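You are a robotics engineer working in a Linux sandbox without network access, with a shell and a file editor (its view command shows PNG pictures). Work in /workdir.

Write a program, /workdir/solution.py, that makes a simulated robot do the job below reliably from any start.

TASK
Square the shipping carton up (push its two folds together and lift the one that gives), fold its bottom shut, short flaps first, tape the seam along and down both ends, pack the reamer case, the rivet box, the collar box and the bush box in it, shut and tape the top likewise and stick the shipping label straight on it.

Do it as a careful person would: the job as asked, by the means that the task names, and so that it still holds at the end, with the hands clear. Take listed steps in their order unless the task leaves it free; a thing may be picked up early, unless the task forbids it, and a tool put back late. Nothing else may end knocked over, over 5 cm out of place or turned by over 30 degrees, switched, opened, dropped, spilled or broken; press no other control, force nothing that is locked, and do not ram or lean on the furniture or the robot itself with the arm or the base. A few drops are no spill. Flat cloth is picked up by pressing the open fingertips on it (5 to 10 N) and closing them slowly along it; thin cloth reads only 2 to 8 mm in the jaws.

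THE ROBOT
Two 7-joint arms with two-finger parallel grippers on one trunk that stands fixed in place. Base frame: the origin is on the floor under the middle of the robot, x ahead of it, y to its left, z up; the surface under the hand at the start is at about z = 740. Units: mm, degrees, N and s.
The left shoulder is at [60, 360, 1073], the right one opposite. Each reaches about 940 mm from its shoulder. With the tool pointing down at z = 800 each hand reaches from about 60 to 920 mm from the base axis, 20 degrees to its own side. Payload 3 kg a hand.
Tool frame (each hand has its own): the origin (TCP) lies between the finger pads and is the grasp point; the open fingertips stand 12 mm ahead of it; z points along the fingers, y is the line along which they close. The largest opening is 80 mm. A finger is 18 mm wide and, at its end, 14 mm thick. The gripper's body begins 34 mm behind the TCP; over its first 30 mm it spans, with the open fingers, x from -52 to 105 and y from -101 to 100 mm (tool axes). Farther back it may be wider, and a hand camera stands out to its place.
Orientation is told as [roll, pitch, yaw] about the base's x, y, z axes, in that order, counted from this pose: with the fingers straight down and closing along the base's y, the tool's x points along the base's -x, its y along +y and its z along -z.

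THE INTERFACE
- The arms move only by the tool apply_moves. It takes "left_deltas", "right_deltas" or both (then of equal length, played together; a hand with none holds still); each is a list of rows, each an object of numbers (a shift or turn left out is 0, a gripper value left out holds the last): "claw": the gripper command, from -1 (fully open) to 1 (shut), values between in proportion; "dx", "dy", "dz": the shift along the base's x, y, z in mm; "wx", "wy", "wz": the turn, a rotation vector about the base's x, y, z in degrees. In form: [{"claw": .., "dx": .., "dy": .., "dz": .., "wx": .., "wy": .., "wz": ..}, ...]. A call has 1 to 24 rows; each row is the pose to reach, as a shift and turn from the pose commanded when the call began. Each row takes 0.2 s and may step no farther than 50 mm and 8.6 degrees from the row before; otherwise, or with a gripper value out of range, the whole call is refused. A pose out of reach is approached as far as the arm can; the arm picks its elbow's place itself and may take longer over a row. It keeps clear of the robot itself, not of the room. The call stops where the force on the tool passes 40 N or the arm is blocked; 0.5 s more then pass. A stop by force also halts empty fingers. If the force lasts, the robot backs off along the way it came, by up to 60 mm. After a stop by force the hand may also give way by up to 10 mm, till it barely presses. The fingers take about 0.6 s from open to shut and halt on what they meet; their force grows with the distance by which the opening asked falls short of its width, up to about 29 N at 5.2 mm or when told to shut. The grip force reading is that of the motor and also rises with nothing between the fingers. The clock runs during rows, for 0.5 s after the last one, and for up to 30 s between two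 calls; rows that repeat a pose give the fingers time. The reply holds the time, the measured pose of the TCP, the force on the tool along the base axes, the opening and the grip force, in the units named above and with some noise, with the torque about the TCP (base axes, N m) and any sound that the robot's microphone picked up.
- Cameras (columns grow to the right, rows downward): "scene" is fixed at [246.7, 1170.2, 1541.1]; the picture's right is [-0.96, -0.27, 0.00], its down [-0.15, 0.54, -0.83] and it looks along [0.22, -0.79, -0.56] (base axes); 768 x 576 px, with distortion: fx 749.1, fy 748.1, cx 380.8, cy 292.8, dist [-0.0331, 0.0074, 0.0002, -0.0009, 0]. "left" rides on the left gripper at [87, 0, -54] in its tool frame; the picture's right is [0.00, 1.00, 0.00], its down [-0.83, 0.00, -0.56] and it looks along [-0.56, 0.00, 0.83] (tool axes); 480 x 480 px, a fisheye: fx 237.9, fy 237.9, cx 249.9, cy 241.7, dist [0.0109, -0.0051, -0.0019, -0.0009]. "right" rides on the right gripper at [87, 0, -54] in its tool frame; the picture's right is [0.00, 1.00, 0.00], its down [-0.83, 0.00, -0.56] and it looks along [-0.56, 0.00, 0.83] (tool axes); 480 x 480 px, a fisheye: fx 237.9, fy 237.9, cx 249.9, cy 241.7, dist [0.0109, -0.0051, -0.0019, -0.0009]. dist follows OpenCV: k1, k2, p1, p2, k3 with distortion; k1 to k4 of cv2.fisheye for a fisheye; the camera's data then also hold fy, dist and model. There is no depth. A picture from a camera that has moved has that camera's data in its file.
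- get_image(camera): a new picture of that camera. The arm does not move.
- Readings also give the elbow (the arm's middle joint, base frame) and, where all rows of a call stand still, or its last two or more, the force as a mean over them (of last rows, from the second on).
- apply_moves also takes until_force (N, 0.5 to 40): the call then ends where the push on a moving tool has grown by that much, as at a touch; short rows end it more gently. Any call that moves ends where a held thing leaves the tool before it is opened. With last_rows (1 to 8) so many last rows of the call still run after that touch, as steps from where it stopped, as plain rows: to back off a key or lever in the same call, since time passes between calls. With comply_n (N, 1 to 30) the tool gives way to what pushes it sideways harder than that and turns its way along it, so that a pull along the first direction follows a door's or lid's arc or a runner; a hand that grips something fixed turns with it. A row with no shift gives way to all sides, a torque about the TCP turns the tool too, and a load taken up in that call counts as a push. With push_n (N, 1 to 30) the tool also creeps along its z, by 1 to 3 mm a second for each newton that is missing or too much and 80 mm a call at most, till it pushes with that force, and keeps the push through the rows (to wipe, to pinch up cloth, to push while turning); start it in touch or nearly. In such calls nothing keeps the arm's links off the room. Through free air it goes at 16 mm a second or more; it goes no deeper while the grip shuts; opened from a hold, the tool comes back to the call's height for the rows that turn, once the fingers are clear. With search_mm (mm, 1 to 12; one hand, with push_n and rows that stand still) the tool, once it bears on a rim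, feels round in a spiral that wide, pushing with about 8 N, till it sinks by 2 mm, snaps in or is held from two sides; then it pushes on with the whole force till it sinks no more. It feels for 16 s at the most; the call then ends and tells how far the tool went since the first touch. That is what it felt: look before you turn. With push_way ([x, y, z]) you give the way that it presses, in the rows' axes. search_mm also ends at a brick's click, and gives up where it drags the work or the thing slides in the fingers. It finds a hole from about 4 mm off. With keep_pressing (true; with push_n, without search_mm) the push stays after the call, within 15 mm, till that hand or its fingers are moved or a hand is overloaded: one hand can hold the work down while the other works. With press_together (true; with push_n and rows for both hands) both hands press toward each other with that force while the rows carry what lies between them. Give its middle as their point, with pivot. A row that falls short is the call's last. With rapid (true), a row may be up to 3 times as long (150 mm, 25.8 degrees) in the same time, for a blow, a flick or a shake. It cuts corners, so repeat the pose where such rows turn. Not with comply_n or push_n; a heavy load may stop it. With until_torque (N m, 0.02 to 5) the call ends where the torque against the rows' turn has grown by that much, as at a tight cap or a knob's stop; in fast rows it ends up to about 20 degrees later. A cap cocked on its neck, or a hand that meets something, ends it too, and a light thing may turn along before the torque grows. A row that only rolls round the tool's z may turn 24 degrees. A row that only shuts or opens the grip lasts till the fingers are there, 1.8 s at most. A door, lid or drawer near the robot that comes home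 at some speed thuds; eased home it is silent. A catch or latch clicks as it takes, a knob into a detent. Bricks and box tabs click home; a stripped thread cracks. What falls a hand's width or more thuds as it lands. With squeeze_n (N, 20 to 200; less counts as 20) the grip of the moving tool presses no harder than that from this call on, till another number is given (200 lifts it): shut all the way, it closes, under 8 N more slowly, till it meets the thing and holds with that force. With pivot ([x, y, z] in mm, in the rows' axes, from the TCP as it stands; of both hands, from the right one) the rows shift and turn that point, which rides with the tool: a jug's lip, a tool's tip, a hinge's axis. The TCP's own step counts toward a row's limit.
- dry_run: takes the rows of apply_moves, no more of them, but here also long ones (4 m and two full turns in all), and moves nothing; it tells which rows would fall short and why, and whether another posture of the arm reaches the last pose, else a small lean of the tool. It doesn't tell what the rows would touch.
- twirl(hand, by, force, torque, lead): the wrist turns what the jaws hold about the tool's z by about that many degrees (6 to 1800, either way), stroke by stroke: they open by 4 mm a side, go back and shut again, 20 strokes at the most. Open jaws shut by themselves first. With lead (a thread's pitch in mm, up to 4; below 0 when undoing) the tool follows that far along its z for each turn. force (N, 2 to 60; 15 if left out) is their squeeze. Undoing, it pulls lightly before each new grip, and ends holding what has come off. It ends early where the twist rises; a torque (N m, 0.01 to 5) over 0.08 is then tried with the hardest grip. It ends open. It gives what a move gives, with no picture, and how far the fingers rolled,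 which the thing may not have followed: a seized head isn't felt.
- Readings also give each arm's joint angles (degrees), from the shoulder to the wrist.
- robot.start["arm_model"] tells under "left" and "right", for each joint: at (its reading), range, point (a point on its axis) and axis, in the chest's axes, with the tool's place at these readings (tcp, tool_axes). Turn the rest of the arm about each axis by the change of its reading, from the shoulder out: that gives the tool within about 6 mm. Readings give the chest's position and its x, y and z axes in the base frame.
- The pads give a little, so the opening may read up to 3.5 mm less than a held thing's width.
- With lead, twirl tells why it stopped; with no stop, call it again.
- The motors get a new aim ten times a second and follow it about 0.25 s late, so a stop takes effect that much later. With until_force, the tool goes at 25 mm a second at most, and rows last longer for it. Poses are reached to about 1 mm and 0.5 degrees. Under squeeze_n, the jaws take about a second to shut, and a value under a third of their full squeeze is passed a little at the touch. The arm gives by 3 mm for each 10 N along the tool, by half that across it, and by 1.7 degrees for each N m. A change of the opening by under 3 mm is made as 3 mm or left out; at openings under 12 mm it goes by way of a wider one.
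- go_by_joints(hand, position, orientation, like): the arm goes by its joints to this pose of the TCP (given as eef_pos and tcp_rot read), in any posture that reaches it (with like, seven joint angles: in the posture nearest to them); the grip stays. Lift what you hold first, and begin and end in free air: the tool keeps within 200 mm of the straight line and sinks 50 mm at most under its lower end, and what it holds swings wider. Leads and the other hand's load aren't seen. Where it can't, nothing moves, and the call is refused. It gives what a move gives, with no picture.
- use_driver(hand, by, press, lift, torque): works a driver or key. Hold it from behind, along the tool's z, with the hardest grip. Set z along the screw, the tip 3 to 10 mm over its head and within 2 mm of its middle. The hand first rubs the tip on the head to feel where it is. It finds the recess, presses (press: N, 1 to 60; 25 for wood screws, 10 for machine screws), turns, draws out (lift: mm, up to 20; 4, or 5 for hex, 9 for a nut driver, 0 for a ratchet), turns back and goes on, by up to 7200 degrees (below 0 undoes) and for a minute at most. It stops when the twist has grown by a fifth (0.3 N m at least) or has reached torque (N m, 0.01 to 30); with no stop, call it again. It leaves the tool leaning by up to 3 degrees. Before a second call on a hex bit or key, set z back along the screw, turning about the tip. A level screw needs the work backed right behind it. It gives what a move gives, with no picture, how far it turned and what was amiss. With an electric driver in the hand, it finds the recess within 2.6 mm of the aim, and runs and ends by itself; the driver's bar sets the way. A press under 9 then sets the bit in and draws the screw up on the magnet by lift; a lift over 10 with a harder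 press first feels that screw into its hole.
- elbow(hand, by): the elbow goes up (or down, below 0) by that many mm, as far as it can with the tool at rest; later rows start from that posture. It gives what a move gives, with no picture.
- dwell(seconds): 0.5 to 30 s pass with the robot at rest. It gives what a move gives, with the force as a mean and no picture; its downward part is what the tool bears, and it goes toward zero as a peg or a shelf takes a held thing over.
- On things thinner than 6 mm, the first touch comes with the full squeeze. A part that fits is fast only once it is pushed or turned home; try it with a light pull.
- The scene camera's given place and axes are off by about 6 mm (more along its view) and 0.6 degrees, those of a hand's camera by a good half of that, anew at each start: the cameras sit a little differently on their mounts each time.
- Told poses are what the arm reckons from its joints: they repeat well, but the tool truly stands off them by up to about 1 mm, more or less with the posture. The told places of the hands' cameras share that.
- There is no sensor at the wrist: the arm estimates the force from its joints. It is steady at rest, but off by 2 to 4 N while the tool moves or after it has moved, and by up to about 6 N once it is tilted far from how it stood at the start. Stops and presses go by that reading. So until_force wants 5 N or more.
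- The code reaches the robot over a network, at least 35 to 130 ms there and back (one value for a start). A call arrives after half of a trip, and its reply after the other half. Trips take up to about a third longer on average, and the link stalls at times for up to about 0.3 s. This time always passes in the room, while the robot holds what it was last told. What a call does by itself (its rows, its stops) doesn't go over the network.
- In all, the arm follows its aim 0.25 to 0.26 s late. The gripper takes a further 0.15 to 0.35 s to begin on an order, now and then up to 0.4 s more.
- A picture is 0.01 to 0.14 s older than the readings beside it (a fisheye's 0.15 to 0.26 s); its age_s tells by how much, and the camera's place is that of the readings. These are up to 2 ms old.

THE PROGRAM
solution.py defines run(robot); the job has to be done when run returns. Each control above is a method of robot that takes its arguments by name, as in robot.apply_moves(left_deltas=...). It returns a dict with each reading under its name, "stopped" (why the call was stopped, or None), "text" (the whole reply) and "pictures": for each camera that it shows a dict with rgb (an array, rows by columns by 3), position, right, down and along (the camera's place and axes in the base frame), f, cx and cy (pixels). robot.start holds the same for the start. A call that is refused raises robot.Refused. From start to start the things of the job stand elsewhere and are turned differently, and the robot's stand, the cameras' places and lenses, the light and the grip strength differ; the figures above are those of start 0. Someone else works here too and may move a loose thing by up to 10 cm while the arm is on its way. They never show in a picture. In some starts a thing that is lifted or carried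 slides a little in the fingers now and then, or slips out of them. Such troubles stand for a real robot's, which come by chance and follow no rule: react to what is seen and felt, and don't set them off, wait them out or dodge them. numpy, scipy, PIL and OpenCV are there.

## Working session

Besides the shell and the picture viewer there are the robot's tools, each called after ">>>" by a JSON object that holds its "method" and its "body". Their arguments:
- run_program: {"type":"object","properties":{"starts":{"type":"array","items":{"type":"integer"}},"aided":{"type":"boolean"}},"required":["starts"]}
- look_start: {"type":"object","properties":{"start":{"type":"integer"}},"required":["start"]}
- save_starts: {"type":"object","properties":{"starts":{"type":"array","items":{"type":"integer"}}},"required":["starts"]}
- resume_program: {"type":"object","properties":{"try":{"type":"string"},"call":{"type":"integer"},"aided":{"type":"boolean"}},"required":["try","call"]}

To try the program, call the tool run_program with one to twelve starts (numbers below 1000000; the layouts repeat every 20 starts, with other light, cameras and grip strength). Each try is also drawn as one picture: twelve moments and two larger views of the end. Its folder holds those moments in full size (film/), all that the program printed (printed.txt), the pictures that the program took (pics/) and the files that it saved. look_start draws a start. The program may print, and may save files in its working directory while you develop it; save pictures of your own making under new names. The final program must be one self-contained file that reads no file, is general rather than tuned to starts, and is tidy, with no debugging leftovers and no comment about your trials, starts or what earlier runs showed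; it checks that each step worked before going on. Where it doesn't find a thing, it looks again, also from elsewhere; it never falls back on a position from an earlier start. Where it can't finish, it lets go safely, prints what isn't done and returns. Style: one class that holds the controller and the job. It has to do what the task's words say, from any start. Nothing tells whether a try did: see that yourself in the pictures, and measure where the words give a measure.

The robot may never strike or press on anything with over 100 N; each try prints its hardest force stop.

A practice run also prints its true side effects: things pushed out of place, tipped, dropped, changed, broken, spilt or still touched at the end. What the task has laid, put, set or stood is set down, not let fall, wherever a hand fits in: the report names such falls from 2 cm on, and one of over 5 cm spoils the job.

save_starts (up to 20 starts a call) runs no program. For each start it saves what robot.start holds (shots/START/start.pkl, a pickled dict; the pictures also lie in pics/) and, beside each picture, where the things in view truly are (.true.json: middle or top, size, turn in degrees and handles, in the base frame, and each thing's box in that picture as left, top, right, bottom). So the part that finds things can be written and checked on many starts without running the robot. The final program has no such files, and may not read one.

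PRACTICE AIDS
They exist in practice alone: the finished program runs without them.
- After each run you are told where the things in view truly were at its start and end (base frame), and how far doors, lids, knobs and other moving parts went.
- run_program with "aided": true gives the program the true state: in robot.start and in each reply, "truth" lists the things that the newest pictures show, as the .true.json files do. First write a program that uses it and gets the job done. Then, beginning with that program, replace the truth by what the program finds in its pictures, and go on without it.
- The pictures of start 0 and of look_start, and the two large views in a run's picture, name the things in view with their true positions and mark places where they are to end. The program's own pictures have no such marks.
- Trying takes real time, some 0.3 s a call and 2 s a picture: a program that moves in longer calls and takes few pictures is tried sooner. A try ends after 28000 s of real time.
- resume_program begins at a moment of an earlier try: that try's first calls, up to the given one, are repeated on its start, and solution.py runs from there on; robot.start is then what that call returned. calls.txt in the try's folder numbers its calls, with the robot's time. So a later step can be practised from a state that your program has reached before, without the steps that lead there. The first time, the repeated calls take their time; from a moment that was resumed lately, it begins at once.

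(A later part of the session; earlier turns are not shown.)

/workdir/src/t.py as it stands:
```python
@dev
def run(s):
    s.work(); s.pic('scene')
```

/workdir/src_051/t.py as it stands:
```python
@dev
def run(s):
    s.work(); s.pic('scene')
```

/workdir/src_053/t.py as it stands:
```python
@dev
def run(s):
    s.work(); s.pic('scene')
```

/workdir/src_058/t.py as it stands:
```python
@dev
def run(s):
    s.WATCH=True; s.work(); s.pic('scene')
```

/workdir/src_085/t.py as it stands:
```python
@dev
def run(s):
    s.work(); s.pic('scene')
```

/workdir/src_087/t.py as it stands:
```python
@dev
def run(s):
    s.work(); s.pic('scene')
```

>>> {"method": "run_program", "body": {"starts": [200,201,202,203,204,205,206,207,208,209]}}

```text
start 200: the program ran to its end; ended at 395 s after 201 calls; force stops 0; side effects: none; picture: runs/087_start200/film.png
truly, at the start (base frame, mm): shipping carton middle [502.0, 198.0, 742.0], turned -80.0 degrees; reamer case middle [762.0, 32.0, 752.0], turned -178.0 degrees; shipping carton inside top [459.0, 190.0, 818.0], turned -80.0 degrees; rivet box middle [483.0, 490.0, 758.0], turned 35.0 degrees; collar box middle [728.0, 250.0, 758.0], turned 88.0 degrees; bush box middle [656.0, 422.0, 757.0], turned 131.0 degrees; shipping label middle [786.0, -208.0, 815.0], turned -75.0 degrees; label feeder middle [811.0, -201.0, 777.0], turned -75.0 degrees; red tape gun middle [553.0, -261.0, 769.0], turned 18.0 degrees; shipping carton back top flap middle [617.0, 66.0, 751.0], turned to 0.0 degrees (shut 90.0, open 0.0); shipping carton left bottom flap middle [413.0, 212.0, 748.0], turned to 0.0 degrees (shut 90.0, open 0.0); shipping carton left wall middle [497.0, 227.0, 748.0], turned to 2.0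 degrees (shut 90.0, open 0.0); shipping carton right wall middle [535.0, 20.0, 744.0], turned to 2.0 degrees (shut 90.0, open 0.0); shipping carton back wall middle [529.0, 50.0, 751.0], turned to 178.0 degrees (shut 90.0, open 0.0); shipping carton front bottom flap middle [415.0, 182.0, 742.0], turned to 0.0 degrees (shut 90.0, open 0.0); shipping carton left top flap middle [581.0, 242.0, 748.0], turned to 0.0 degrees (shut 90.0, open 0.0)
truly, at the end (base frame, mm): shipping carton middle [567.0, 222.0, 866.0], turned 179.0 degrees; reamer case middle [759.0, 560.0, 752.0], turned -180.0 degrees; shipping carton inside top [566.0, 145.0, 911.0], turned 179.0 degrees; rivet box middle [483.0, 490.0, 758.0], turned 35.0 degrees; collar box middle [611.0, 561.0, 758.0], turned 179.0 degrees; bush box middle [656.0, 422.0, 757.0], turned 131.0 degrees; shipping label middle [786.0, -208.0, 815.0], turned -75.0 degrees; shipping carton back bottom flap middle [561.0, 39.0, 942.0], turned to -49.3 degrees (shut 90.0, open 0.0); shipping carton front bottom flap middle [567.0, 251.0, 942.0], turned to -49.3 degrees (shut 90.0, open 0.0); red tape gun middle [553.0, -261.0, 769.0], turned 18.0 degrees; shipping carton back wall middle [562.0, 68.0, 866.0], turned to 91.6 degrees (shut 90.0, open 0.0); shipping carton right bottom flap middle [457.0, 146.0, 951.0], turned to -0.0 degrees (shut 90.0, open 0.0); shipping carton right wall middle [457.0, 146.0, 866.0], turned to 88.4 degrees (shut 90.0, open 0.0); shipping carton back top flap middle [562.0, 69.0, 778.0], turned to 1.2 degrees (shut 90.0, open 0.0); shipping carton front top flap middle [567.0, 222.0, 778.0], turned to 0.5 degrees (shut 90.0, open 0.0); shipping carton left bottom flap middle [671.0, 144.0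, 951.0], turned to 0.0 degrees (shut 90.0, open 0.0)
truly, parts that move: shipping carton back top flap turns from 90 (shut) to 0 (open) degrees: 0 at the start, 0 to 2.4 on the way, 1.2 at the end; shipping carton left bottom flap turns from 90 (shut) to 0 (open) degrees: 0 at the start, 0 to 0 on the way, 0 at the end; shipping carton left wall turns from 90 (shut) to 0 (open) degrees: 2 at the start, 2 to 134.3 on the way, 88.4 at the end; shipping carton right wall turns from 90 (shut) to 0 (open) degrees: 2 at the start, 2 to 134.3 on the way, 88.4 at the end; shipping carton back wall turns from 90 (shut) to 0 (open) degrees: 178 at the start, 45.7 to 178 on the way, 91.6 at the end; shipping carton front bottom flap turns from 90 (shut) to 0 (open) degrees: 0 at the start, -89.6 to 0 on the way, -49.3 at the end; shipping carton left top flap turns from 90 (shut) to 0 (open) degrees: 0 at the start, 0 to 0.1 on the way, 0.1 at the end; shipping carton front top flap turns from 90 (shut) to 0 (open) degrees: 0 at the start, 0 to 0.5 on the way, 0.5 at the end
Trouble: stopped in row 6 (left hand): the held thing left the tool
Trouble: a pose is out of reach
Trouble: a pose is out of reach
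Trouble: a pose is out of reach
Trouble: a pose is out of reach
Trouble: a pose is out of reach
Trouble: a pose is out of reach
Not done: fold the bottom shut; tape the bottom; turn the carton over; pack the bush box; pack the collar box; pack the reamer case; pack the rivet box; shut the top; tape the top; stick the label on

start 201: the program ran to its end; ended at 858 s after 401 calls; force stops 0; side effects: none; picture: runs/087_start201/film.png
truly, at the start (base frame, mm): shipping carton middle [405.0, 57.0, 742.0], turned -107.0 degrees; reamer case middle [430.0, 303.0, 752.0], turned 146.0 degrees; shipping carton inside top [362.0, 70.0, 818.0], turned -107.0 degrees; rivet box middle [280.0, 281.0, 758.0], turned -52.0 degrees; collar box middle [592.0, 346.0, 758.0], turned 5.0 degrees; bush box middle [379.0, 450.0, 757.0], turned -23.0 degrees; shipping label middle [756.0, -206.0, 815.0], turned -83.0 degrees; shipping carton left top flap middle [495.0, 61.0, 748.0], turned to 0.0 degrees (shut 90.0, open 0.0); shipping carton front top flap middle [490.0, 31.0, 742.0], turned to 0.0 degrees (shut 90.0, open 0.0); leaflet middle [771.0, 102.0, 873.0], turned -97.0 degrees; shipping carton back top flap middle [446.0, -113.0, 751.0], turned to 0.0 degrees (shut 90.0, open 0.0); shipping carton left wall middle [413.0, 85.0, 748.0], turned to 2.0 degrees (shut 90.0, open 0.0); red tape gun middle [515.0, -232.0, 769.0], turned 7.0 degrees; shipping carton back wall middle [361.0, -87.0, 751.0], turned to 178.0 degrees (shut 90.0, open 0.0); shipping carton left bottom flap middle [332.0, 110.0, 748.0], turned to 0.0 degrees (shut 90.0, open 0.0); shipping carton front bottom flap middle [320.0, 82.0, 742.0], turned to 0.0 degrees (shut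 90.0, open 0.0)
truly, at the end (base frame, mm): shipping carton middle [478.0, 238.0, 792.0], turned 8.0 degrees; shipping label middle [486.0, 197.0, 845.0], turned -79.0 degrees; red tape gun middle [515.0, -233.0, 769.0], turned 8.0 degrees; shipping carton front top flap middle [483.0, 200.0, 843.0], turned to 90.2 degrees (shut 90.0, open 0.0); shipping carton back top flap middle [500.0, 124.0, 843.0], turned to 89.9 degrees (shut 90.0, open 0.0); shipping carton back wall middle [505.0, 87.0, 792.0], turned to 92.2 degrees (shut 90.0, open 0.0); shipping carton left top flap middle [423.0, 154.0, 839.0], turned to 89.8 degrees (shut 90.0, open 0.0); red tray middle [547.0, 750.0, 757.0], turned -90.0 degrees; shipping carton right top flap middle [560.0, 171.0, 839.0], turned to 89.8 degrees (shut 90.0, open 0.0); label feeder middle [781.0, -202.0, 777.0], turned -83.0 degrees; shipping carton left wall middle [386.0, 147.0, 792.0], turned to 87.8 degrees (shut 90.0, open 0.0); shipping carton right wall middle [597.0, 177.0, 792.0], turned to 87.8 degrees (shut 90.0, open 0.0)
truly, parts that move: shipping carton left top flap turns from 90 (shut) to 0 (open) degrees: 0 at the start, -0.7 to 101.8 on the way, 89.8 at the end; shipping carton front top flap turns from 90 (shut) to 0 (open) degrees: 0 at the start, -89 to 90.3 on the way, 90.2 at the end; shipping carton back top flap turns from 90 (shut) to 0 (open) degrees: 0 at the start, -88.9 to 90.3 on the way, 89.9 at the end; shipping carton left wall turns from 90 (shut) to 0 (open) degrees: 2 at the start, 2 to 134.9 on the way, 87.8 at the end; shipping carton back wall turns from 90 (shut) to 0 (open) degrees: 178 at the start, 45.1 to 178 on the way, 92.2 at the end; shipping carton left bottom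 flap turns from 90 (shut) to 0 (open) degrees: 0 at the start, 0 to 102.4 on the way, 89.7 at the end; shipping carton front bottom flap turns from 90 (shut) to 0 (open) degrees: 0 at the start, -89.9 to 90.3 on the way, 90 at the end; shipping carton right top flap turns from 90 (shut) to 0 (open) degrees: -0 at the start, -0 to 97.9 on the way, 89.8 at the end
Trouble: stopped in row 6 (left hand): the held thing left the tool
The carton is packed, taped and labelled.

start 202: the program ran to its end; ended at 882 s after 413 calls; force stops 0; side effects: none; picture: runs/087_start202/film.png
truly, at the start (base frame, mm): shipping carton middle [438.0, -53.0, 742.0], turned -66.0 degrees; reamer case middle [593.0, 319.0, 752.0], turned -127.0 degrees; shipping carton inside top [397.0, -71.0, 818.0], turned -66.0 degrees; rivet box middle [438.0, 159.0, 758.0], turned 101.0 degrees; collar box middle [526.0, 186.0, 758.0], turned -107.0 degrees; bush box middle [456.0, 360.0, 757.0], turned -80.0 degrees; shipping label middle [730.0, -368.0, 815.0], turned -97.0 degrees; shipping carton back wall middle [499.0, -190.0, 751.0], turned to 178.0 degrees (shut 90.0, open 0.0); shipping carton back top flap middle [580.0, -153.0, 751.0], turned to 0.0 degrees (shut 90.0, open 0.0); shipping carton back bottom flap middle [418.0, -226.0, 751.0], turned to 0.0 degrees (shut 90.0, open 0.0); shipping carton front top flap middle [519.0, -16.0, 742.0], turned to 0.0 degrees (shut 90.0, open 0.0); shipping carton left wall middle [425.0, -25.0, 748.0], turned to 2.0 degrees (shut 90.0, open 0.0); shipping carton left top flap middle [503.0, 9.0, 748.0], turned to 0.0 degrees (shut 90.0, open 0.0); shipping carton front bottom flap middle [357.0, -89.0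, 742.0], turned to 0.0 degrees (shut 90.0, open 0.0); shipping carton left bottom flap middle [348.0, -60.0, 748.0], turned to 0.0 degrees (shut 90.0, open 0.0); leaflet middle [833.0, 62.0, 873.0], turned -86.0 degrees
truly, at the end (base frame, mm): shipping carton middle [556.0, 91.0, 792.0], turned -1.0 degrees; shipping label middle [557.0, 54.0, 845.0], turned -91.0 degrees; red tape gun middle [507.0, -446.0, 769.0], turned 15.0 degrees; shipping carton front top flap middle [555.0, 53.0, 843.0], turned to 90.0 degrees (shut 90.0, open 0.0); shipping carton back top flap middle [558.0, -24.0, 843.0], turned to 89.7 degrees (shut 90.0, open 0.0); shipping carton back wall middle [558.0, -62.0, 792.0], turned to 92.0 degrees (shut 90.0, open 0.0); shipping carton left top flap middle [488.0, 17.0, 839.0], turned to 89.7 degrees (shut 90.0, open 0.0); label feeder middle [756.0, -371.0, 777.0], turned -97.0 degrees; shipping carton left wall middle [450.0, 17.0, 792.0], turned to 88.0 degrees (shut 90.0, open 0.0); shipping carton right top flap middle [625.0, 12.0, 839.0], turned to 89.7 degrees (shut 90.0, open 0.0); red tray middle [647.0, 600.0, 757.0], turned -90.0 degrees; shipping carton front bottom flap middle [555.0, 53.0, 742.0], turned to 90.0 degrees (shut 90.0, open 0.0)
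truly, parts that move: shipping carton back wall turns from 90 (shut) to 0 (open) degrees: 178 at the start, 45.2 to 178 on the way, 92 at the end; shipping carton back top flap turns from 90 (shut) to 0 (open) degrees: 0 at the start, -89.7 to 90.1 on the way, 89.7 at the end; shipping carton back bottom flap turns from 90 (shut) to 0 (open) degrees: 0 at the start, -90.6 to 90.2 on the way, 90 at the end; shipping carton front top flap turns from 90 (shut) to 0 (open) degrees: 0 at the start, -88.8 to 90.1 on the way, 90 at the end; shipping carton left wall turns from 90 (shut) to 0 (open) degrees: 2 at the start, 2 to 134.8 on the way, 88 at the end; shipping carton left top flap turns from 90 (shut) to 0 (open) degrees: 0 at the start, -1.5 to 99.9 on the way, 89.7 at the end; shipping carton front bottom flap turns from 90 (shut) to 0 (open) degrees: 0 at the start, -89.5 to 90.3 on the way, 90 at the end; shipping carton left bottom flap turns from 90 (shut) to 0 (open) degrees: 0 at the start, 0 to 101.2 on the way, 89.7 at the end
Trouble: stopped in row 3 (left hand): the held thing left the tool
Trouble: the fingers missed the rivet box
The carton is packed, taped and labelled.

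start 203: the program ran to its end; ended at 826 s after 381 calls; force stops 0; side effects: none; picture: runs/087_start203/film.png
truly, at the start (base frame, mm): shipping carton middle [402.0, 20.0, 742.0], turned -90.0 degrees; reamer case middle [592.0, 120.0, 752.0], turned 67.0 degrees; shipping carton inside top [357.0, 20.0, 818.0], turned -90.0 degrees; rivet box middle [389.0, 286.0, 758.0], turned -100.0 degrees; collar box middle [243.0, 345.0, 758.0], turned -82.0 degrees; bush box middle [592.0, 274.0, 757.0], turned 96.0 degrees; shipping label middle [627.0, -335.0, 815.0], turned -90.0 degrees; shipping carton back top flap middle [491.0, -130.0, 751.0], turned to 0.0 degrees (shut 90.0, open 0.0); label feeder middle [653.0, -335.0, 777.0], turned -90.0 degrees; shipping carton back wall middle [402.0, -130.0, 751.0], turned to 178.0 degrees (shut 90.0, open 0.0); leaflet middle [781.0, 15.0, 873.0], turned -90.0 degrees; shipping carton front top flap middle [491.0, 20.0, 742.0], turned to 0.0 degrees (shut 90.0, open 0.0); shipping carton left top flap middle [487.0, 50.0, 748.0], turned to 0.0 degrees (shut 90.0, open 0.0); shipping carton back bottom flap middle [313.0, -130.0, 751.0], turned to 0.0 degrees (shut 90.0, open 0.0); shipping carton left wall middle [402.0, 50.0, 748.0], turned to 2.0 degrees (shut 90.0, open 0.0); red tape gun middle [411.0, -425.0, 769.0], turned 0.0 degrees
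truly, at the end (base frame, mm): shipping carton middle [524.0, 127.0, 792.0], turned -1.0 degrees; shipping label middle [525.0, 87.0, 845.0], turned -90.0 degrees; red tape gun middle [407.0, -423.0, 769.0], turned 0.0 degrees; label feeder middle [653.0, -335.0, 777.0], turned -90.0 degrees; shipping carton front top flap middle [523.0, 88.0, 843.0], turned to 90.0 degrees (shut 90.0, open 0.0); shipping carton back top flap middle [528.0, 11.0, 843.0], turned to 89.7 degrees (shut 90.0, open 0.0); shipping carton back wall middle [527.0, -27.0, 792.0], turned to 92.4 degrees (shut 90.0, open 0.0); shipping carton left top flap middle [457.0, 53.0, 839.0], turned to 89.7 degrees (shut 90.0, open 0.0); red tray middle [547.0, 650.0, 757.0], turned -90.0 degrees; shipping carton right top flap middle [594.0, 47.0, 839.0], turned to 89.7 degrees (shut 90.0, open 0.0); shipping carton left wall middle [419.0, 52.0, 792.0], turned to 87.6 degrees (shut 90.0, open 0.0)
truly, parts that move: shipping carton back top flap turns from 90 (shut) to 0 (open) degrees: 0 at the start, -89.3 to 90.1 on the way, 89.7 at the end; shipping carton back wall turns from 90 (shut) to 0 (open) degrees: 178 at the start, 45.5 to 178 on the way, 92.4 at the end; shipping carton front top flap turns from 90 (shut) to 0 (open) degrees: 0 at the start, -88.5 to 90.1 on the way, 90 at the end; shipping carton left top flap turns from 90 (shut) to 0 (open) degrees: 0 at the start, -0.4 to 99.4 on the way, 89.7 at the end; shipping carton back bottom flap turns from 90 (shut) to 0 (open) degrees: 0 at the start, -90.9 to 90.3 on the way, 90 at the end; shipping carton left wall turns from 90 (shut) to 0 (open) degrees: 2 at the start, 2 to 134.5 on the way, 87.6 at the end; shipping carton left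 bottom flap turns from 90 (shut) to 0 (open) degrees: 0 at the start, 0 to 102.5 on the way, 89.7 at the end; shipping carton right wall turns from 90 (shut) to 0 (open) degrees: 2 at the start, 2 to 134.5 on the way, 87.6 at the end
The carton is packed, taped and labelled.

start 204: the program ran to its end; ended at 838 s after 390 calls; force stops 0; side effects: none; picture: runs/087_start204/film.png
truly, at the start (base frame, mm): shipping carton middle [429.0, -42.0, 742.0], turned -76.0 degrees; reamer case middle [604.0, 289.0, 752.0], turned -170.0 degrees; shipping carton inside top [386.0, -53.0, 818.0], turned -76.0 degrees; rivet box middle [383.0, 137.0, 758.0], turned 111.0 degrees; collar box middle [507.0, 164.0, 758.0], turned -145.0 degrees; bush box middle [408.0, 261.0, 757.0], turned 104.0 degrees; shipping label middle [696.0, -331.0, 815.0], turned -95.0 degrees; shipping carton back top flap middle [552.0, -165.0, 751.0], turned to 0.0 degrees (shut 90.0, open 0.0); shipping carton right top flap middle [556.0, -196.0, 744.0], turned to -0.0 degrees (shut 90.0, open 0.0); label feeder middle [721.0, -333.0, 777.0], turned -95.0 degrees; shipping carton back wall middle [466.0, -187.0, 751.0], turned to 178.0 degrees (shut 90.0, open 0.0); shipping carton left top flap middle [504.0, 8.0, 748.0], turned to 0.0 degrees (shut 90.0, open 0.0); shipping carton right wall middle [474.0, -217.0, 744.0], turned to 2.0 degrees (shut 90.0, open 0.0); shipping carton left wall middle [422.0, -13.0, 748.0], turned to 2.0 degrees (shut 90.0, open 0.0); shipping carton front top flap middle [515.0, -20.0, 742.0], turned to 0.0 degrees (shut 90.0, open 0.0); shipping carton right bottom flap middle [392.0, -238.0, 744.0], turned to -0.0 degrees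 (shut 90.0, open 0.0)
truly, at the end (base frame, mm): shipping carton middle [537.0, 134.0, 792.0], turned 0.0 degrees; shipping label middle [539.0, 95.0, 845.0], turned -89.0 degrees; shipping carton front top flap middle [537.0, 96.0, 843.0], turned to 90.0 degrees (shut 90.0, open 0.0); label feeder middle [722.0, -333.0, 777.0], turned -95.0 degrees; green tray middle [442.0, 603.0, 757.0], turned -90.0 degrees; red tape gun middle [515.0, -521.0, 769.0], turned -8.0 degrees; shipping carton back top flap middle [543.0, 19.0, 843.0], turned to 89.7 degrees (shut 90.0, open 0.0); shipping carton back wall middle [543.0, -19.0, 792.0], turned to 92.3 degrees (shut 90.0, open 0.0); shipping carton left top flap middle [471.0, 59.0, 839.0], turned to 89.7 degrees (shut 90.0, open 0.0); red tray middle [647.0, 600.0, 757.0], turned -90.0 degrees; shipping carton right top flap middle [609.0, 56.0, 839.0], turned to 89.7 degrees (shut 90.0, open 0.0); shipping carton left wall middle [433.0, 58.0, 792.0], turned to 87.7 degrees (shut 90.0, open 0.0)
truly, parts that move: shipping carton back top flap turns from 90 (shut) to 0 (open) degrees: 0 at the start, -88.6 to 90.1 on the way, 89.7 at the end; shipping carton right top flap turns from 90 (shut) to 0 (open) degrees: -0 at the start, -0.4 to 99.1 on the way, 89.7 at the end; shipping carton back wall turns from 90 (shut) to 0 (open) degrees: 178 at the start, 45.2 to 178 on the way, 92.3 at the end; shipping carton left top flap turns from 90 (shut) to 0 (open) degrees: 0 at the start, 0 to 100.6 on the way, 89.7 at the end; shipping carton right wall turns from 90 (shut) to 0 (open) degrees: 2 at the start, 2 to 134.8 on the way, 87.7 at the end; shipping carton left wall turns from 90 (shut) to 0 (open) degrees: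 2 at the start, 2 to 134.8 on the way, 87.7 at the end; shipping carton front top flap turns from 90 (shut) to 0 (open) degrees: 0 at the start, -88.6 to 90.1 on the way, 90 at the end; shipping carton right bottom flap turns from 90 (shut) to 0 (open) degrees: -0 at the start, -0 to 102.7 on the way, 89.7 at the end
The carton is packed, taped and labelled.

start 205: the program ran to its end; ended at 876 s after 398 calls; force stops 0; side effects: none; picture: runs/087_start205/film.png
truly, at the start (base frame, mm): shipping carton middle [549.0, -183.0, 742.0], turned -81.0 degrees; reamer case middle [434.0, 62.0, 752.0], turned 56.0 degrees; shipping carton inside top [505.0, -189.0, 818.0], turned -81.0 degrees; rivet box middle [572.0, -14.0, 758.0], turned 167.0 degrees; collar box middle [620.0, 143.0, 758.0], turned 136.0 degrees; bush box middle [455.0, 328.0, 757.0], turned 78.0 degrees; shipping label middle [818.0, -415.0, 815.0], turned -89.0 degrees; shipping carton back wall middle [572.0, -331.0, 751.0], turned to 178.0 degrees (shut 90.0, open 0.0); shipping carton back bottom flap middle [484.0, -344.0, 751.0], turned to 0.0 degrees (shut 90.0, open 0.0); shipping carton back top flap middle [660.0, -317.0, 751.0], turned to 0.0 degrees (shut 90.0, open 0.0); red tape gun middle [576.0, -500.0, 769.0], turned -15.0 degrees; shipping carton front bottom flap middle [462.0, -196.0, 742.0], turned to 0.0 degrees (shut 90.0, open 0.0); shipping carton left wall middle [545.0, -153.0, 748.0], turned to 2.0 degrees (shut 90.0, open 0.0); shipping carton left bottom flap middle [461.0, -166.0, 748.0], turned to 0.0 degrees (shut 90.0, open 0.0); shipping carton front top flap middle [637.0, -169.0, 742.0], turned to 0.0 degrees (shut 90.0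, open 0.0); shipping carton left top flap middle [629.0, -140.0, 748.0], turned to 0.0 degrees (shut 90.0, open 0.0)
truly, at the end (base frame, mm): shipping carton middle [559.0, 79.0, 792.0], turned -1.0 degrees; shipping label middle [563.0, 41.0, 845.0], turned -90.0 degrees; red tape gun middle [576.0, -498.0, 769.0], turned -14.0 degrees; shipping carton front top flap middle [559.0, 41.0, 843.0], turned to 90.1 degrees (shut 90.0, open 0.0); green tray middle [492.0, 553.0, 757.0], turned -90.0 degrees; shipping carton back top flap middle [563.0, -36.0, 843.0], turned to 89.9 degrees (shut 90.0, open 0.0); shipping carton back wall middle [563.0, -74.0, 792.0], turned to 92.4 degrees (shut 90.0, open 0.0); shipping carton left top flap middle [492.0, 5.0, 839.0], turned to 89.8 degrees (shut 90.0, open 0.0); shipping carton left wall middle [454.0, 4.0, 792.0], turned to 87.6 degrees (shut 90.0, open 0.0); shipping carton right top flap middle [630.0, 0.0, 839.0], turned to 89.8 degrees (shut 90.0, open 0.0); red tray middle [697.0, 550.0, 757.0], turned -90.0 degrees; shipping carton front bottom flap middle [559.0, 41.0, 742.0], turned to 90.0 degrees (shut 90.0, open 0.0)
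truly, parts that move: shipping carton back wall turns from 90 (shut) to 0 (open) degrees: 178 at the start, 45.2 to 178 on the way, 92.4 at the end; shipping carton back bottom flap turns from 90 (shut) to 0 (open) degrees: 0 at the start, -89.7 to 90.2 on the way, 90 at the end; shipping carton back top flap turns from 90 (shut) to 0 (open) degrees: 0 at the start, -89.2 to 90.3 on the way, 89.9 at the end; shipping carton front bottom flap turns from 90 (shut) to 0 (open) degrees: 0 at the start, -90.1 to 90.3 on the way, 90 at the end; shipping carton left wall turns from 90 (shut) to 0 (open) degrees: 2 at the start, 2 to 134.8 on the way, 87.6 at the end; shipping carton left bottom flap turns from 90 (shut) to 0 (open) degrees: 0 at the start, 0 to 102.3 on the way, 89.7 at the end; shipping carton front top flap turns from 90 (shut) to 0 (open) degrees: 0 at the start, -89 to 90.3 on the way, 90.1 at the end; shipping carton left top flap turns from 90 (shut) to 0 (open) degrees: 0 at the start, 0 to 101.8 on the way, 89.8 at the end
Trouble: the fingers did not close on the reamer case
The carton is packed, taped and labelled.

start 206: the program ran to its end; ended at 929 s after 441 calls; force stops 0; side effects: none; picture: runs/087_start206/film.png
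truly, at the start (base frame, mm): shipping carton middle [427.0, -86.0, 742.0], turned -88.0 degrees; reamer case middle [657.0, 74.0, 752.0], turned 139.0 degrees; shipping carton inside top [382.0, -88.0, 818.0], turned -88.0 degrees; rivet box middle [408.0, 181.0, 758.0], turned 128.0 degrees; collar box middle [636.0, 186.0, 758.0], turned 132.0 degrees; bush box middle [507.0, 168.0, 757.0], turned -17.0 degrees; shipping label middle [677.0, -385.0, 815.0], turned -90.0 degrees; shipping carton back top flap middle [521.0, -233.0, 751.0], turned to 0.0 degrees (shut 90.0, open 0.0); label feeder middle [703.0, -385.0, 777.0], turned -90.0 degrees; shipping carton back wall middle [432.0, -236.0, 751.0], turned to 178.0 degrees (shut 90.0, open 0.0); red tape gun middle [461.0, -475.0, 769.0], turned 0.0 degrees; shipping carton front top flap middle [516.0, -83.0, 742.0], turned to 0.0 degrees (shut 90.0, open 0.0); shipping carton left top flap middle [511.0, -53.0, 748.0], turned to 0.0 degrees (shut 90.0, open 0.0); shipping carton back bottom flap middle [344.0, -239.0, 751.0], turned to 0.0 degrees (shut 90.0, open 0.0); shipping carton left wall middle [426.0, -56.0, 748.0], turned to 2.0 degrees (shut 90.0, open 0.0); leaflet middle [831.0, -35.0, 873.0], turned -90.0 degrees
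truly, at the end (base frame, mm): shipping carton middle [560.0, 79.0, 792.0], turned -1.0 degrees; shipping label middle [563.0, 39.0, 845.0], turned -90.0 degrees; red tape gun middle [459.0, -475.0, 769.0], turned 1.0 degrees; label feeder middle [703.0, -385.0, 777.0], turned -90.0 degrees; shipping carton front top flap middle [559.0, 41.0, 843.0], turned to 90.1 degrees (shut 90.0, open 0.0); shipping carton back top flap middle [564.0, -36.0, 843.0], turned to 89.9 degrees (shut 90.0, open 0.0); shipping carton back wall middle [564.0, -75.0, 792.0], turned to 92.5 degrees (shut 90.0, open 0.0); shipping carton left top flap middle [493.0, 5.0, 839.0], turned to 89.8 degrees (shut 90.0, open 0.0); red tray middle [597.0, 600.0, 757.0], turned -90.0 degrees; shipping carton left wall middle [455.0, 4.0, 792.0], turned to 87.5 degrees (shut 90.0, open 0.0); shipping carton right top flap middle [631.0, 0.0, 839.0], turned to 89.8 degrees (shut 90.0, open 0.0); shipping carton front bottom flap middle [559.0, 41.0, 742.0], turned to 90.0 degrees (shut 90.0, open 0.0)
truly, parts that move: shipping carton back top flap turns from 90 (shut) to 0 (open) degrees: 0 at the start, -88.9 to 90.2 on the way, 89.9 at the end; shipping carton back wall turns from 90 (shut) to 0 (open) degrees: 178 at the start, 45.3 to 178 on the way, 92.5 at the end; shipping carton front top flap turns from 90 (shut) to 0 (open) degrees: 0 at the start, -89.2 to 90.2 on the way, 90.1 at the end; shipping carton left top flap turns from 90 (shut) to 0 (open) degrees: 0 at the start, -0.3 to 100.5 on the way, 89.8 at the end; shipping carton back bottom flap turns from 90 (shut) to 0 (open) degrees: 0 at the start, -89.9 to 90.3 on the way, 90 at the end; shipping carton left wall turns from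 90 (shut) to 0 (open) degrees: 2 at the start, 2 to 134.7 on the way, 87.5 at the end; shipping carton front bottom flap turns from 90 (shut) to 0 (open) degrees: 0 at the start, -89.4 to 90.3 on the way, 90 at the end; shipping carton left bottom flap turns from 90 (shut) to 0 (open) degrees: 0 at the start, 0 to 101.8 on the way, 89.7 at the end
Trouble: the fingers did not close on the bush box
Trouble: stopped in row 3 (left hand): the held thing left the tool
The carton is packed, taped and labelled.

start 207: the program ran to its end; ended at 839 s after 381 calls; force stops 0; side effects: none; picture: runs/087_start207/film.png
truly, at the start (base frame, mm): shipping carton middle [502.0, -80.0, 742.0], turned -90.0 degrees; reamer case middle [702.0, -23.0, 752.0], turned 146.0 degrees; shipping carton inside top [457.0, -80.0, 818.0], turned -90.0 degrees; rivet box middle [405.0, 109.0, 758.0], turned -73.0 degrees; collar box middle [447.0, 309.0, 758.0], turned 67.0 degrees; bush box middle [603.0, 248.0, 757.0], turned -77.0 degrees; shipping label middle [727.0, -435.0, 815.0], turned -90.0 degrees; shipping carton right wall middle [502.0, -260.0, 744.0], turned to 2.0 degrees (shut 90.0, open 0.0); shipping carton back wall middle [502.0, -230.0, 751.0], turned to 178.0 degrees (shut 90.0, open 0.0); shipping carton right top flap middle [587.0, -260.0, 744.0], turned to -0.0 degrees (shut 90.0, open 0.0); shipping carton back top flap middle [591.0, -230.0, 751.0], turned to 0.0 degrees (shut 90.0, open 0.0); shipping carton right bottom flap middle [417.0, -260.0, 744.0], turned to -0.0 degrees (shut 90.0, open 0.0); shipping carton back bottom flap middle [413.0, -230.0, 751.0], turned to 0.0 degrees (shut 90.0, open 0.0); red tape gun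 middle [511.0, -525.0, 769.0], turned 0.0 degrees; shipping carton left top flap middle [587.0, -50.0, 748.0], turned to 0.0 degrees (shut 90.0, open 0.0); label feeder middle [753.0, -435.0, 777.0], turned -90.0 degrees
truly, at the end (base frame, mm): shipping carton middle [560.0, 82.0, 792.0], turned -1.0 degrees; shipping label middle [562.0, 42.0, 845.0], turned -90.0 degrees; red tape gun middle [509.0, -522.0, 769.0], turned 1.0 degrees; shipping carton front top flap middle [559.0, 44.0, 843.0], turned to 90.1 degrees (shut 90.0, open 0.0); green tray middle [442.0, 553.0, 757.0], turned -90.0 degrees; shipping carton back top flap middle [562.0, -34.0, 843.0], turned to 89.8 degrees (shut 90.0, open 0.0); shipping carton back wall middle [561.0, -72.0, 792.0], turned to 91.2 degrees (shut 90.0, open 0.0); shipping carton left top flap middle [492.0, 6.0, 839.0], turned to 89.8 degrees (shut 90.0, open 0.0); label feeder middle [753.0, -435.0, 777.0], turned -90.0 degrees; red tray middle [647.0, 550.0, 757.0], turned -90.0 degrees; shipping carton left wall middle [454.0, 6.0, 792.0], turned to 88.8 degrees (shut 90.0, open 0.0); shipping carton right top flap middle [629.0, 4.0, 839.0], turned to 89.8 degrees (shut 90.0, open 0.0); shipping carton back bottom flap middle [562.0, -34.0, 742.0], turned to 90.0 degrees (shut 90.0, open 0.0)
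truly, parts that move: shipping carton right wall turns from 90 (shut) to 0 (open) degrees: 2 at the start, 2 to 134.8 on the way, 88.8 at the end; shipping carton back wall turns from 90 (shut) to 0 (open) degrees: 178 at the start, 45.2 to 178 on the way, 91.2 at the end; shipping carton right top flap turns from 90 (shut) to 0 (open) degrees: -0 at the start, -1 to 97.8 on the way, 89.8 at the end; shipping carton back top flap turns from 90 (shut) to 0 (open) degrees: 0 at the start, -88.7 to 90.2 on the way, 89.8 at the end; shipping carton right bottom flap turns from 90 (shut) to 0 (open) degrees: -0 at the start, -0 to 103.3 on the way, 89.7 at the end; shipping carton back bottom flap turns from 90 (shut) to 0 (open) degrees: 0 at the start, -89.6 to 90.2 on the way, 90 at the end; shipping carton left top flap turns from 90 (shut) to 0 (open) degrees: 0 at the start, 0 to 100.9 on the way, 89.8 at the end; shipping carton front top flap turns from 90 (shut) to 0 (open) degrees: 0 at the start, -89.6 to 90.2 on the way, 90.1 at the end
The carton is packed, taped and labelled.

start 208: the program ran to its end; ended at 898 s after 419 calls; force stops 0; side effects: none; picture: runs/087_start208/film.png
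truly, at the start (base frame, mm): shipping carton middle [409.0, -21.0, 742.0], turned -1.0 degrees; reamer case middle [549.0, 213.0, 752.0], turned 46.0 degrees; shipping carton inside top [408.0, -66.0, 818.0], turned -1.0 degrees; rivet box middle [367.0, 171.0, 758.0], turned 75.0 degrees; collar box middle [485.0, 438.0, 758.0], turned -164.0 degrees; bush box middle [439.0, 277.0, 757.0], turned -52.0 degrees; shipping label middle [677.0, -275.0, 815.0], turned -101.0 degrees; shipping carton back bottom flap middle [556.0, -113.0, 751.0], turned to 0.0 degrees (shut 90.0, open 0.0); label feeder middle [702.0, -280.0, 777.0], turned -101.0 degrees; red tape gun middle [439.0, -386.0, 769.0], turned 12.0 degrees; shipping carton back wall middle [558.0, -25.0, 751.0], turned to 178.0 degrees (shut 90.0, open 0.0); shipping carton front bottom flap middle [407.0, -110.0, 742.0], turned to 0.0 degrees (shut 90.0, open 0.0); shipping carton left bottom flap middle [377.0, -105.0, 748.0], turned to 0.0 degrees (shut 90.0, open 0.0); shipping carton left wall middle [379.0, -20.0, 748.0], turned to 2.0 degrees (shut 90.0, open 0.0); shipping carton back top flap middle [561.0, 64.0, 751.0], turned to 0.0 degrees (shut 90.0, open 0.0); leaflet middle [780.0, 52.0, 873.0], turned -88.0 degrees
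truly, at the end (base frame, mm): shipping carton middle [509.0, 183.0, 792.0], turned 4.0 degrees; shipping label middle [517.0, 141.0, 845.0], turned -84.0 degrees; red tape gun middle [438.0, -387.0, 769.0], turned 13.0 degrees; label feeder middle [702.0, -280.0, 777.0], turned -101.0 degrees; shipping carton front top flap middle [512.0, 145.0, 843.0], turned to 90.2 degrees (shut 90.0, open 0.0); shipping carton back top flap middle [522.0, 68.0, 843.0], turned to 89.9 degrees (shut 90.0, open 0.0); shipping carton back wall middle [524.0, 30.0, 792.0], turned to 91.8 degrees (shut 90.0, open 0.0); shipping carton left top flap middle [448.0, 103.0, 839.0], turned to 89.8 degrees (shut 90.0, open 0.0); red tray middle [547.0, 700.0, 757.0], turned -90.0 degrees; shipping carton right top flap middle [585.0, 110.0, 839.0], turned to 89.9 degrees (shut 90.0, open 0.0); green tray middle [342.0, 703.0, 757.0], turned -90.0 degrees; shipping carton left wall middle [410.0, 99.0, 792.0], turned to 88.2 degrees (shut 90.0, open 0.0); shipping carton right wall middle [623.0, 114.0, 792.0], turned to 88.2 degrees (shut 90.0, open 0.0)
truly, parts that move: shipping carton back bottom flap turns from 90 (shut) to 0 (open) degrees: 0 at the start, -90.4 to 90.3 on the way, 90 at the end; shipping carton back wall turns from 90 (shut) to 0 (open) degrees: 178 at the start, 45.2 to 178 on the way, 91.8 at the end; shipping carton front bottom flap turns from 90 (shut) to 0 (open) degrees: 0 at the start, -89.3 to 90.3 on the way, 90 at the end; shipping carton left bottom flap turns from 90 (shut) to 0 (open) degrees: 0 at the start, 0 to 102 on the way, 89.7 at the end; shipping carton left wall turns from 90 (shut) to 0 (open) degrees: 2 at the start, 2 to 134.8 on the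 way, 88.2 at the end; shipping carton back top flap turns from 90 (shut) to 0 (open) degrees: 0 at the start, -89 to 90.3 on the way, 89.9 at the end; shipping carton front top flap turns from 90 (shut) to 0 (open) degrees: 0 at the start, -87.9 to 90.3 on the way, 90.2 at the end; shipping carton left top flap turns from 90 (shut) to 0 (open) degrees: 0 at the start, 0 to 100.3 on the way, 89.8 at the end
Trouble: the fingers did not close on the bush box
The carton is packed, taped and labelled.

start 209: the program ran to its end; ended at 893 s after 418 calls; force stops 0; side effects: none; picture: runs/087_start209/film.png
truly, at the start (base frame, mm): shipping carton middle [475.0, -37.0, 742.0], turned -83.0 degrees; reamer case middle [626.0, 129.0, 752.0], turned -179.0 degrees; shipping carton inside top [431.0, -42.0, 818.0], turned -83.0 degrees; rivet box middle [529.0, 349.0, 758.0], turned 178.0 degrees; collar box middle [534.0, 244.0, 758.0], turned -62.0 degrees; bush box middle [415.0, 234.0, 757.0], turned 104.0 degrees; shipping label middle [795.0, -364.0, 815.0], turned -70.0 degrees; shipping carton back top flap middle [581.0, -175.0, 751.0], turned to 0.0 degrees (shut 90.0, open 0.0); shipping carton right top flap middle [581.0, -205.0, 744.0], turned to -0.0 degrees (shut 90.0, open 0.0); shipping carton back wall middle [493.0, -186.0, 751.0], turned to 178.0 degrees (shut 90.0, open 0.0); shipping carton right wall middle [497.0, -216.0, 744.0], turned to 2.0 degrees (shut 90.0, open 0.0); label feeder middle [819.0, -355.0, 777.0], turned -70.0 degrees; red tape gun middle [502.0, -456.0, 769.0], turned -20.0 degrees; shipping carton right bottom flap middle [412.0, -226.0, 744.0], turned to -0.0 degrees (shut 90.0, open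 0.0); shipping carton back bottom flap middle [405.0, -196.0, 751.0], turned to 0.0 degrees (shut 90.0, open 0.0); shipping carton front top flap middle [563.0, -26.0, 742.0], turned to 0.0 degrees (shut 90.0, open 0.0)
truly, at the end (base frame, mm): shipping carton middle [558.0, 79.0, 792.0], turned -1.0 degrees; shipping label middle [561.0, 40.0, 845.0], turned -91.0 degrees; red tape gun middle [502.0, -453.0, 769.0], turned -19.0 degrees; shipping carton front top flap middle [557.0, 41.0, 843.0], turned to 90.0 degrees (shut 90.0, open 0.0); shipping carton back top flap middle [562.0, -37.0, 843.0], turned to 89.7 degrees (shut 90.0, open 0.0); shipping carton back wall middle [561.0, -75.0, 792.0], turned to 92.4 degrees (shut 90.0, open 0.0); shipping carton left top flap middle [491.0, 5.0, 839.0], turned to 89.7 degrees (shut 90.0, open 0.0); green tray middle [442.0, 603.0, 757.0], turned -90.0 degrees; shipping carton left wall middle [452.0, 4.0, 792.0], turned to 87.6 degrees (shut 90.0, open 0.0); shipping carton right top flap middle [628.0, -1.0, 839.0], turned to 89.7 degrees (shut 90.0, open 0.0); red tray middle [647.0, 600.0, 757.0], turned -90.0 degrees; label feeder middle [819.0, -355.0, 777.0], turned -70.0 degrees
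truly, parts that move: shipping carton back top flap turns from 90 (shut) to 0 (open) degrees: 0 at the start, -89.8 to 90.1 on the way, 89.7 at the end; shipping carton right top flap turns from 90 (shut) to 0 (open) degrees: -0 at the start, -1.5 to 100.5 on the way, 89.7 at the end; shipping carton back wall turns from 90 (shut) to 0 (open) degrees: 178 at the start, 45.4 to 178 on the way, 92.4 at the end; shipping carton right wall turns from 90 (shut) to 0 (open) degrees: 2 at the start, 2 to 134.6 on the way, 87.6 at the end; shipping carton right bottom flap turns from 90 (shut) to 0 (open) degrees: -0 at the start, -0 to 104.2 on the way, 89.7 at the end; shipping carton back bottom flap turns from 90 (shut) to 0 (open) degrees: 0 at the start, -90.7 to 90.3 on the way, 90 at the end; shipping carton front top flap turns from 90 (shut) to 0 (open) degrees: 0 at the start, -89.2 to 90.1 on the way, 90 at the end; shipping carton left top flap turns from 90 (shut) to 0 (open) degrees: 0 at the start, 0 to 100.6 on the way, 89.7 at the end
Trouble: stopped in row 11 (right hand): the held thing left the tool
The carton is packed, taped and labelled.
```

```bash
cd /workdir/runs/087_start200; ls; ls pics | tail -5; sed -n 120,205p calls.txt | cut -c1-260
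```

```text
calls.txt
film
film.png
pics
printed.txt
solution.py
208_right.png
224_left.json
224_left.png
225_right.json
225_right.png
120 255.5 s dwell
121 256.7 s apply_moves
122 257.5 s apply_moves
123 258.7 s apply_moves
124 259.4 s apply_moves
125 262.1 s apply_moves
126 263.1 s go_by_joints
127 266.7 s apply_moves
128 268.2 s go_by_joints
129 271.8 s apply_moves
130 271.9 s get_image
131 272.0 s get_image
132 276.3 s apply_moves
133 277.1 s go_by_joints
134 280.4 s apply_moves
135 281.5 s dwell
136 282.7 s apply_moves
137 283.5 s apply_moves
138 284.7 s apply_moves
139 285.5 s apply_moves
140 288.1 s apply_moves
141 289.1 s go_by_joints
142 292.9 s apply_moves
143 293.8 s go_by_joints
144 297.4 s apply_moves
145 297.5 s get_image
146 297.6 s get_image
147 302.0 s apply_moves
148 305.2 s apply_moves
149 306.4 s dwell
150 307.6 s apply_moves
151 308.4 s apply_moves
152 309.6 s apply_moves
153 310.4 s apply_moves
154 313.0 s apply_moves
155 314.0 s go_by_joints
156 317.5 s apply_moves
157 318.6 s go_by_joints
158 322.2 s apply_moves
159 322.3 s get_image
160 322.4 s get_image
161 327.0 s apply_moves
162 327.8 s go_by_joints
163 330.8 s apply_moves
164 331.9 s dwell
165 333.1 s apply_moves
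166 333.9 s apply_moves
167 335.1 s apply_moves
168 335.9 s apply_moves
169 338.5 s apply_moves
170 339.5 s go_by_joints
171 343.3 s apply_moves
172 344.1 s go_by_joints
173 347.7 s apply_moves
174 347.8 s get_image
175 347.9 s get_image
176 352.4 s apply_moves
177 353.2 s go_by_joints
178 356.5 s apply_moves
179 357.6 s dwell
180 358.8 s apply_moves
181 359.6 s apply_moves
182 360.8 s apply_moves
183 361.6 s apply_moves
184 364.2 s apply_moves
185 365.2 s go_by_joints
186 368.9 s apply_moves
187 369.8 s go_by_joints
188 373.4 s apply_moves
189 373.5 s get_image
190 373.6 s get_image
191 378.2 s apply_moves
192 381.5 s apply_moves
193 382.6 s dwell
194 383.8 s apply_moves
195 384.6 s apply_moves
196 385.8 s apply_moves
197 386.6 s apply_moves
198 389.2 s apply_moves
199 390.2 s go_by_joints
200 393.9 s apply_moves
201 394.8 s go_by_joints
```

View /workdir/runs/087_start200/film.png

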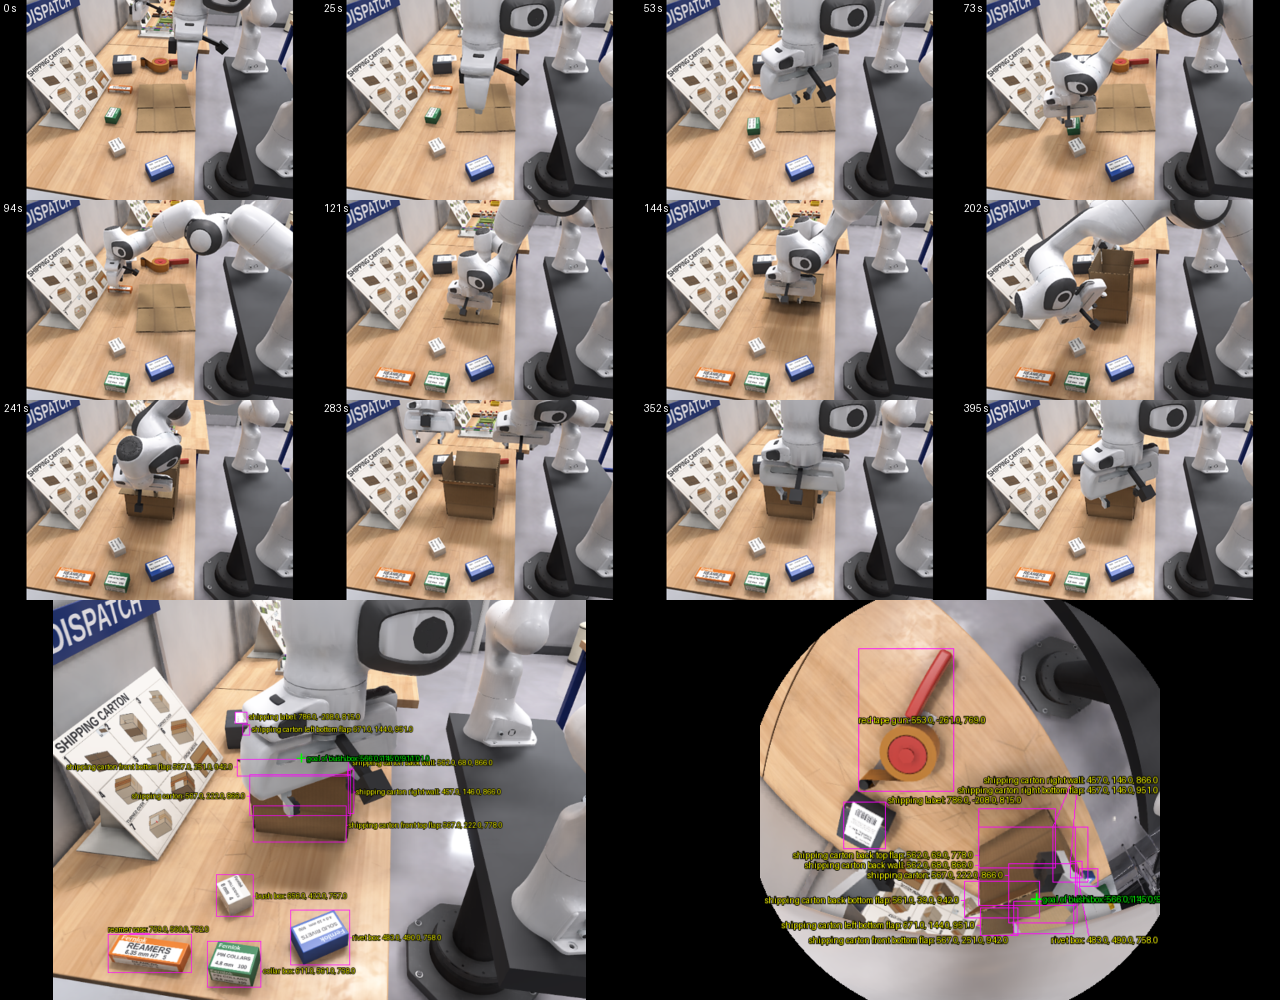

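```bash
cd /workdir/src; ./mk t.py; sed -n 100,121p ../runs/087_start200/calls.txt
```

```text
100 213.3 s go_by_joints
101 216.3 s apply_moves
102 218.3 s apply_moves
103 221.7 s apply_moves
104 223.3 s apply_moves
105 224.3 s apply_moves
106 227.1 s apply_moves
107 227.2 s get_image
108 227.3 s get_image
109 232.1 s apply_moves
110 232.9 s go_by_joints
111 235.6 s apply_moves
112 241.0 s apply_moves
113 243.0 s apply_moves
114 245.4 s apply_moves
115 245.5 s get_image
116 245.6 s get_image
117 249.9 s apply_moves
118 250.9 s go_by_joints
119 254.4 s apply_moves
120 255.5 s dwell
121 256.7 s apply_moves
```

>>> {"method": "run_program", "body": {"starts": [200], "aided": true}}

```text
start 200: the program ran to its end; ended at 401 s after 223 calls; force stops 0; side effects: none; picture: runs/088_start200/film.png
truly, at the start (base frame, mm): shipping carton middle [502.0, 198.0, 742.0], turned -80.0 degrees; reamer case middle [762.0, 32.0, 752.0], turned -178.0 degrees; shipping carton inside top [459.0, 190.0, 818.0], turned -80.0 degrees; rivet box middle [483.0, 490.0, 758.0], turned 35.0 degrees; collar box middle [728.0, 250.0, 758.0], turned 88.0 degrees; bush box middle [656.0, 422.0, 757.0], turned 131.0 degrees; shipping label middle [786.0, -208.0, 815.0], turned -75.0 degrees; label feeder middle [811.0, -201.0, 777.0], turned -75.0 degrees; red tape gun middle [553.0, -261.0, 769.0], turned 18.0 degrees; shipping carton back top flap middle [617.0, 66.0, 751.0], turned to 0.0 degrees (shut 90.0, open 0.0); shipping carton left bottom flap middle [413.0, 212.0, 748.0], turned to 0.0 degrees (shut 90.0, open 0.0); shipping carton left wall middle [497.0, 227.0, 748.0], turned to 2.0 degrees (shut 90.0, open 0.0); shipping carton right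 wall middle [535.0, 20.0, 744.0], turned to 2.0 degrees (shut 90.0, open 0.0); shipping carton back wall middle [529.0, 50.0, 751.0], turned to 178.0 degrees (shut 90.0, open 0.0); shipping carton front bottom flap middle [415.0, 182.0, 742.0], turned to 0.0 degrees (shut 90.0, open 0.0); shipping carton left top flap middle [581.0, 242.0, 748.0], turned to 0.0 degrees (shut 90.0, open 0.0)
truly, at the end (base frame, mm): shipping carton middle [564.0, 223.0, 866.0], turned -179.0 degrees; reamer case middle [760.0, 560.0, 752.0], turned -179.0 degrees; shipping carton inside top [564.0, 146.0, 911.0], turned -179.0 degrees; rivet box middle [483.0, 490.0, 758.0], turned 35.0 degrees; collar box middle [611.0, 561.0, 758.0], turned 180.0 degrees; bush box middle [656.0, 422.0, 757.0], turned 131.0 degrees; shipping label middle [786.0, -208.0, 815.0], turned -75.0 degrees; shipping carton front bottom flap middle [563.0, 252.0, 942.0], turned to -49.5 degrees (shut 90.0, open 0.0); shipping carton back bottom flap middle [562.0, 40.0, 942.0], turned to -49.5 degrees (shut 90.0, open 0.0); red tape gun middle [553.0, -261.0, 769.0], turned 18.0 degrees; shipping carton back wall middle [561.0, 69.0, 866.0], turned to 91.6 degrees (shut 90.0, open 0.0); shipping carton right bottom flap middle [456.0, 145.0, 951.0], turned to 0.0 degrees (shut 90.0, open 0.0); shipping carton right wall middle [456.0, 145.0, 866.0], turned to 88.4 degrees (shut 90.0, open 0.0); shipping carton front top flap middle [564.0, 222.0, 778.0], turned to 0.8 degrees (shut 90.0, open 0.0); shipping carton back top flap middle [561.0, 69.0, 778.0], turned to 0.4 degrees (shut 90.0, open 0.0); shipping carton left bottom flap middle [669.0, 147.0, 951.0], turned to 0.0 degrees (shut 90.0, open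 0.0)
truly, parts that move: shipping carton back top flap turns from 90 (shut) to 0 (open) degrees: 0 at the start, 0 to 4.1 on the way, 0.4 at the end; shipping carton left bottom flap turns from 90 (shut) to 0 (open) degrees: 0 at the start, 0 to 0 on the way, 0 at the end; shipping carton left wall turns from 90 (shut) to 0 (open) degrees: 2 at the start, 2 to 134.8 on the way, 88.4 at the end; shipping carton right wall turns from 90 (shut) to 0 (open) degrees: 2 at the start, 2 to 134.8 on the way, 88.4 at the end; shipping carton back wall turns from 90 (shut) to 0 (open) degrees: 178 at the start, 45.2 to 178 on the way, 91.6 at the end; shipping carton front bottom flap turns from 90 (shut) to 0 (open) degrees: 0 at the start, -90.1 to 0.1 on the way, -49.5 at the end; shipping carton left top flap turns from 90 (shut) to 0 (open) degrees: 0 at the start, 0 to 0 on the way, 0 at the end; shipping carton front top flap turns from 90 (shut) to 0 (open) degrees: 0 at the start, 0 to 0.8 on the way, 0.8 at the end
Trouble: the fingers did not close on the collar box
Trouble: a pose is out of reach
Trouble: a pose is out of reach
Trouble: a pose is out of reach
Trouble: a pose is out of reach
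Trouble: a pose is out of reach
Trouble: a pose is out of reach
Not done: fold the bottom shut; tape the bottom; turn the carton over; pack the bush box; pack the collar box; pack the reamer case; pack the rivet box; shut the top; tape the top; stick the label on
```

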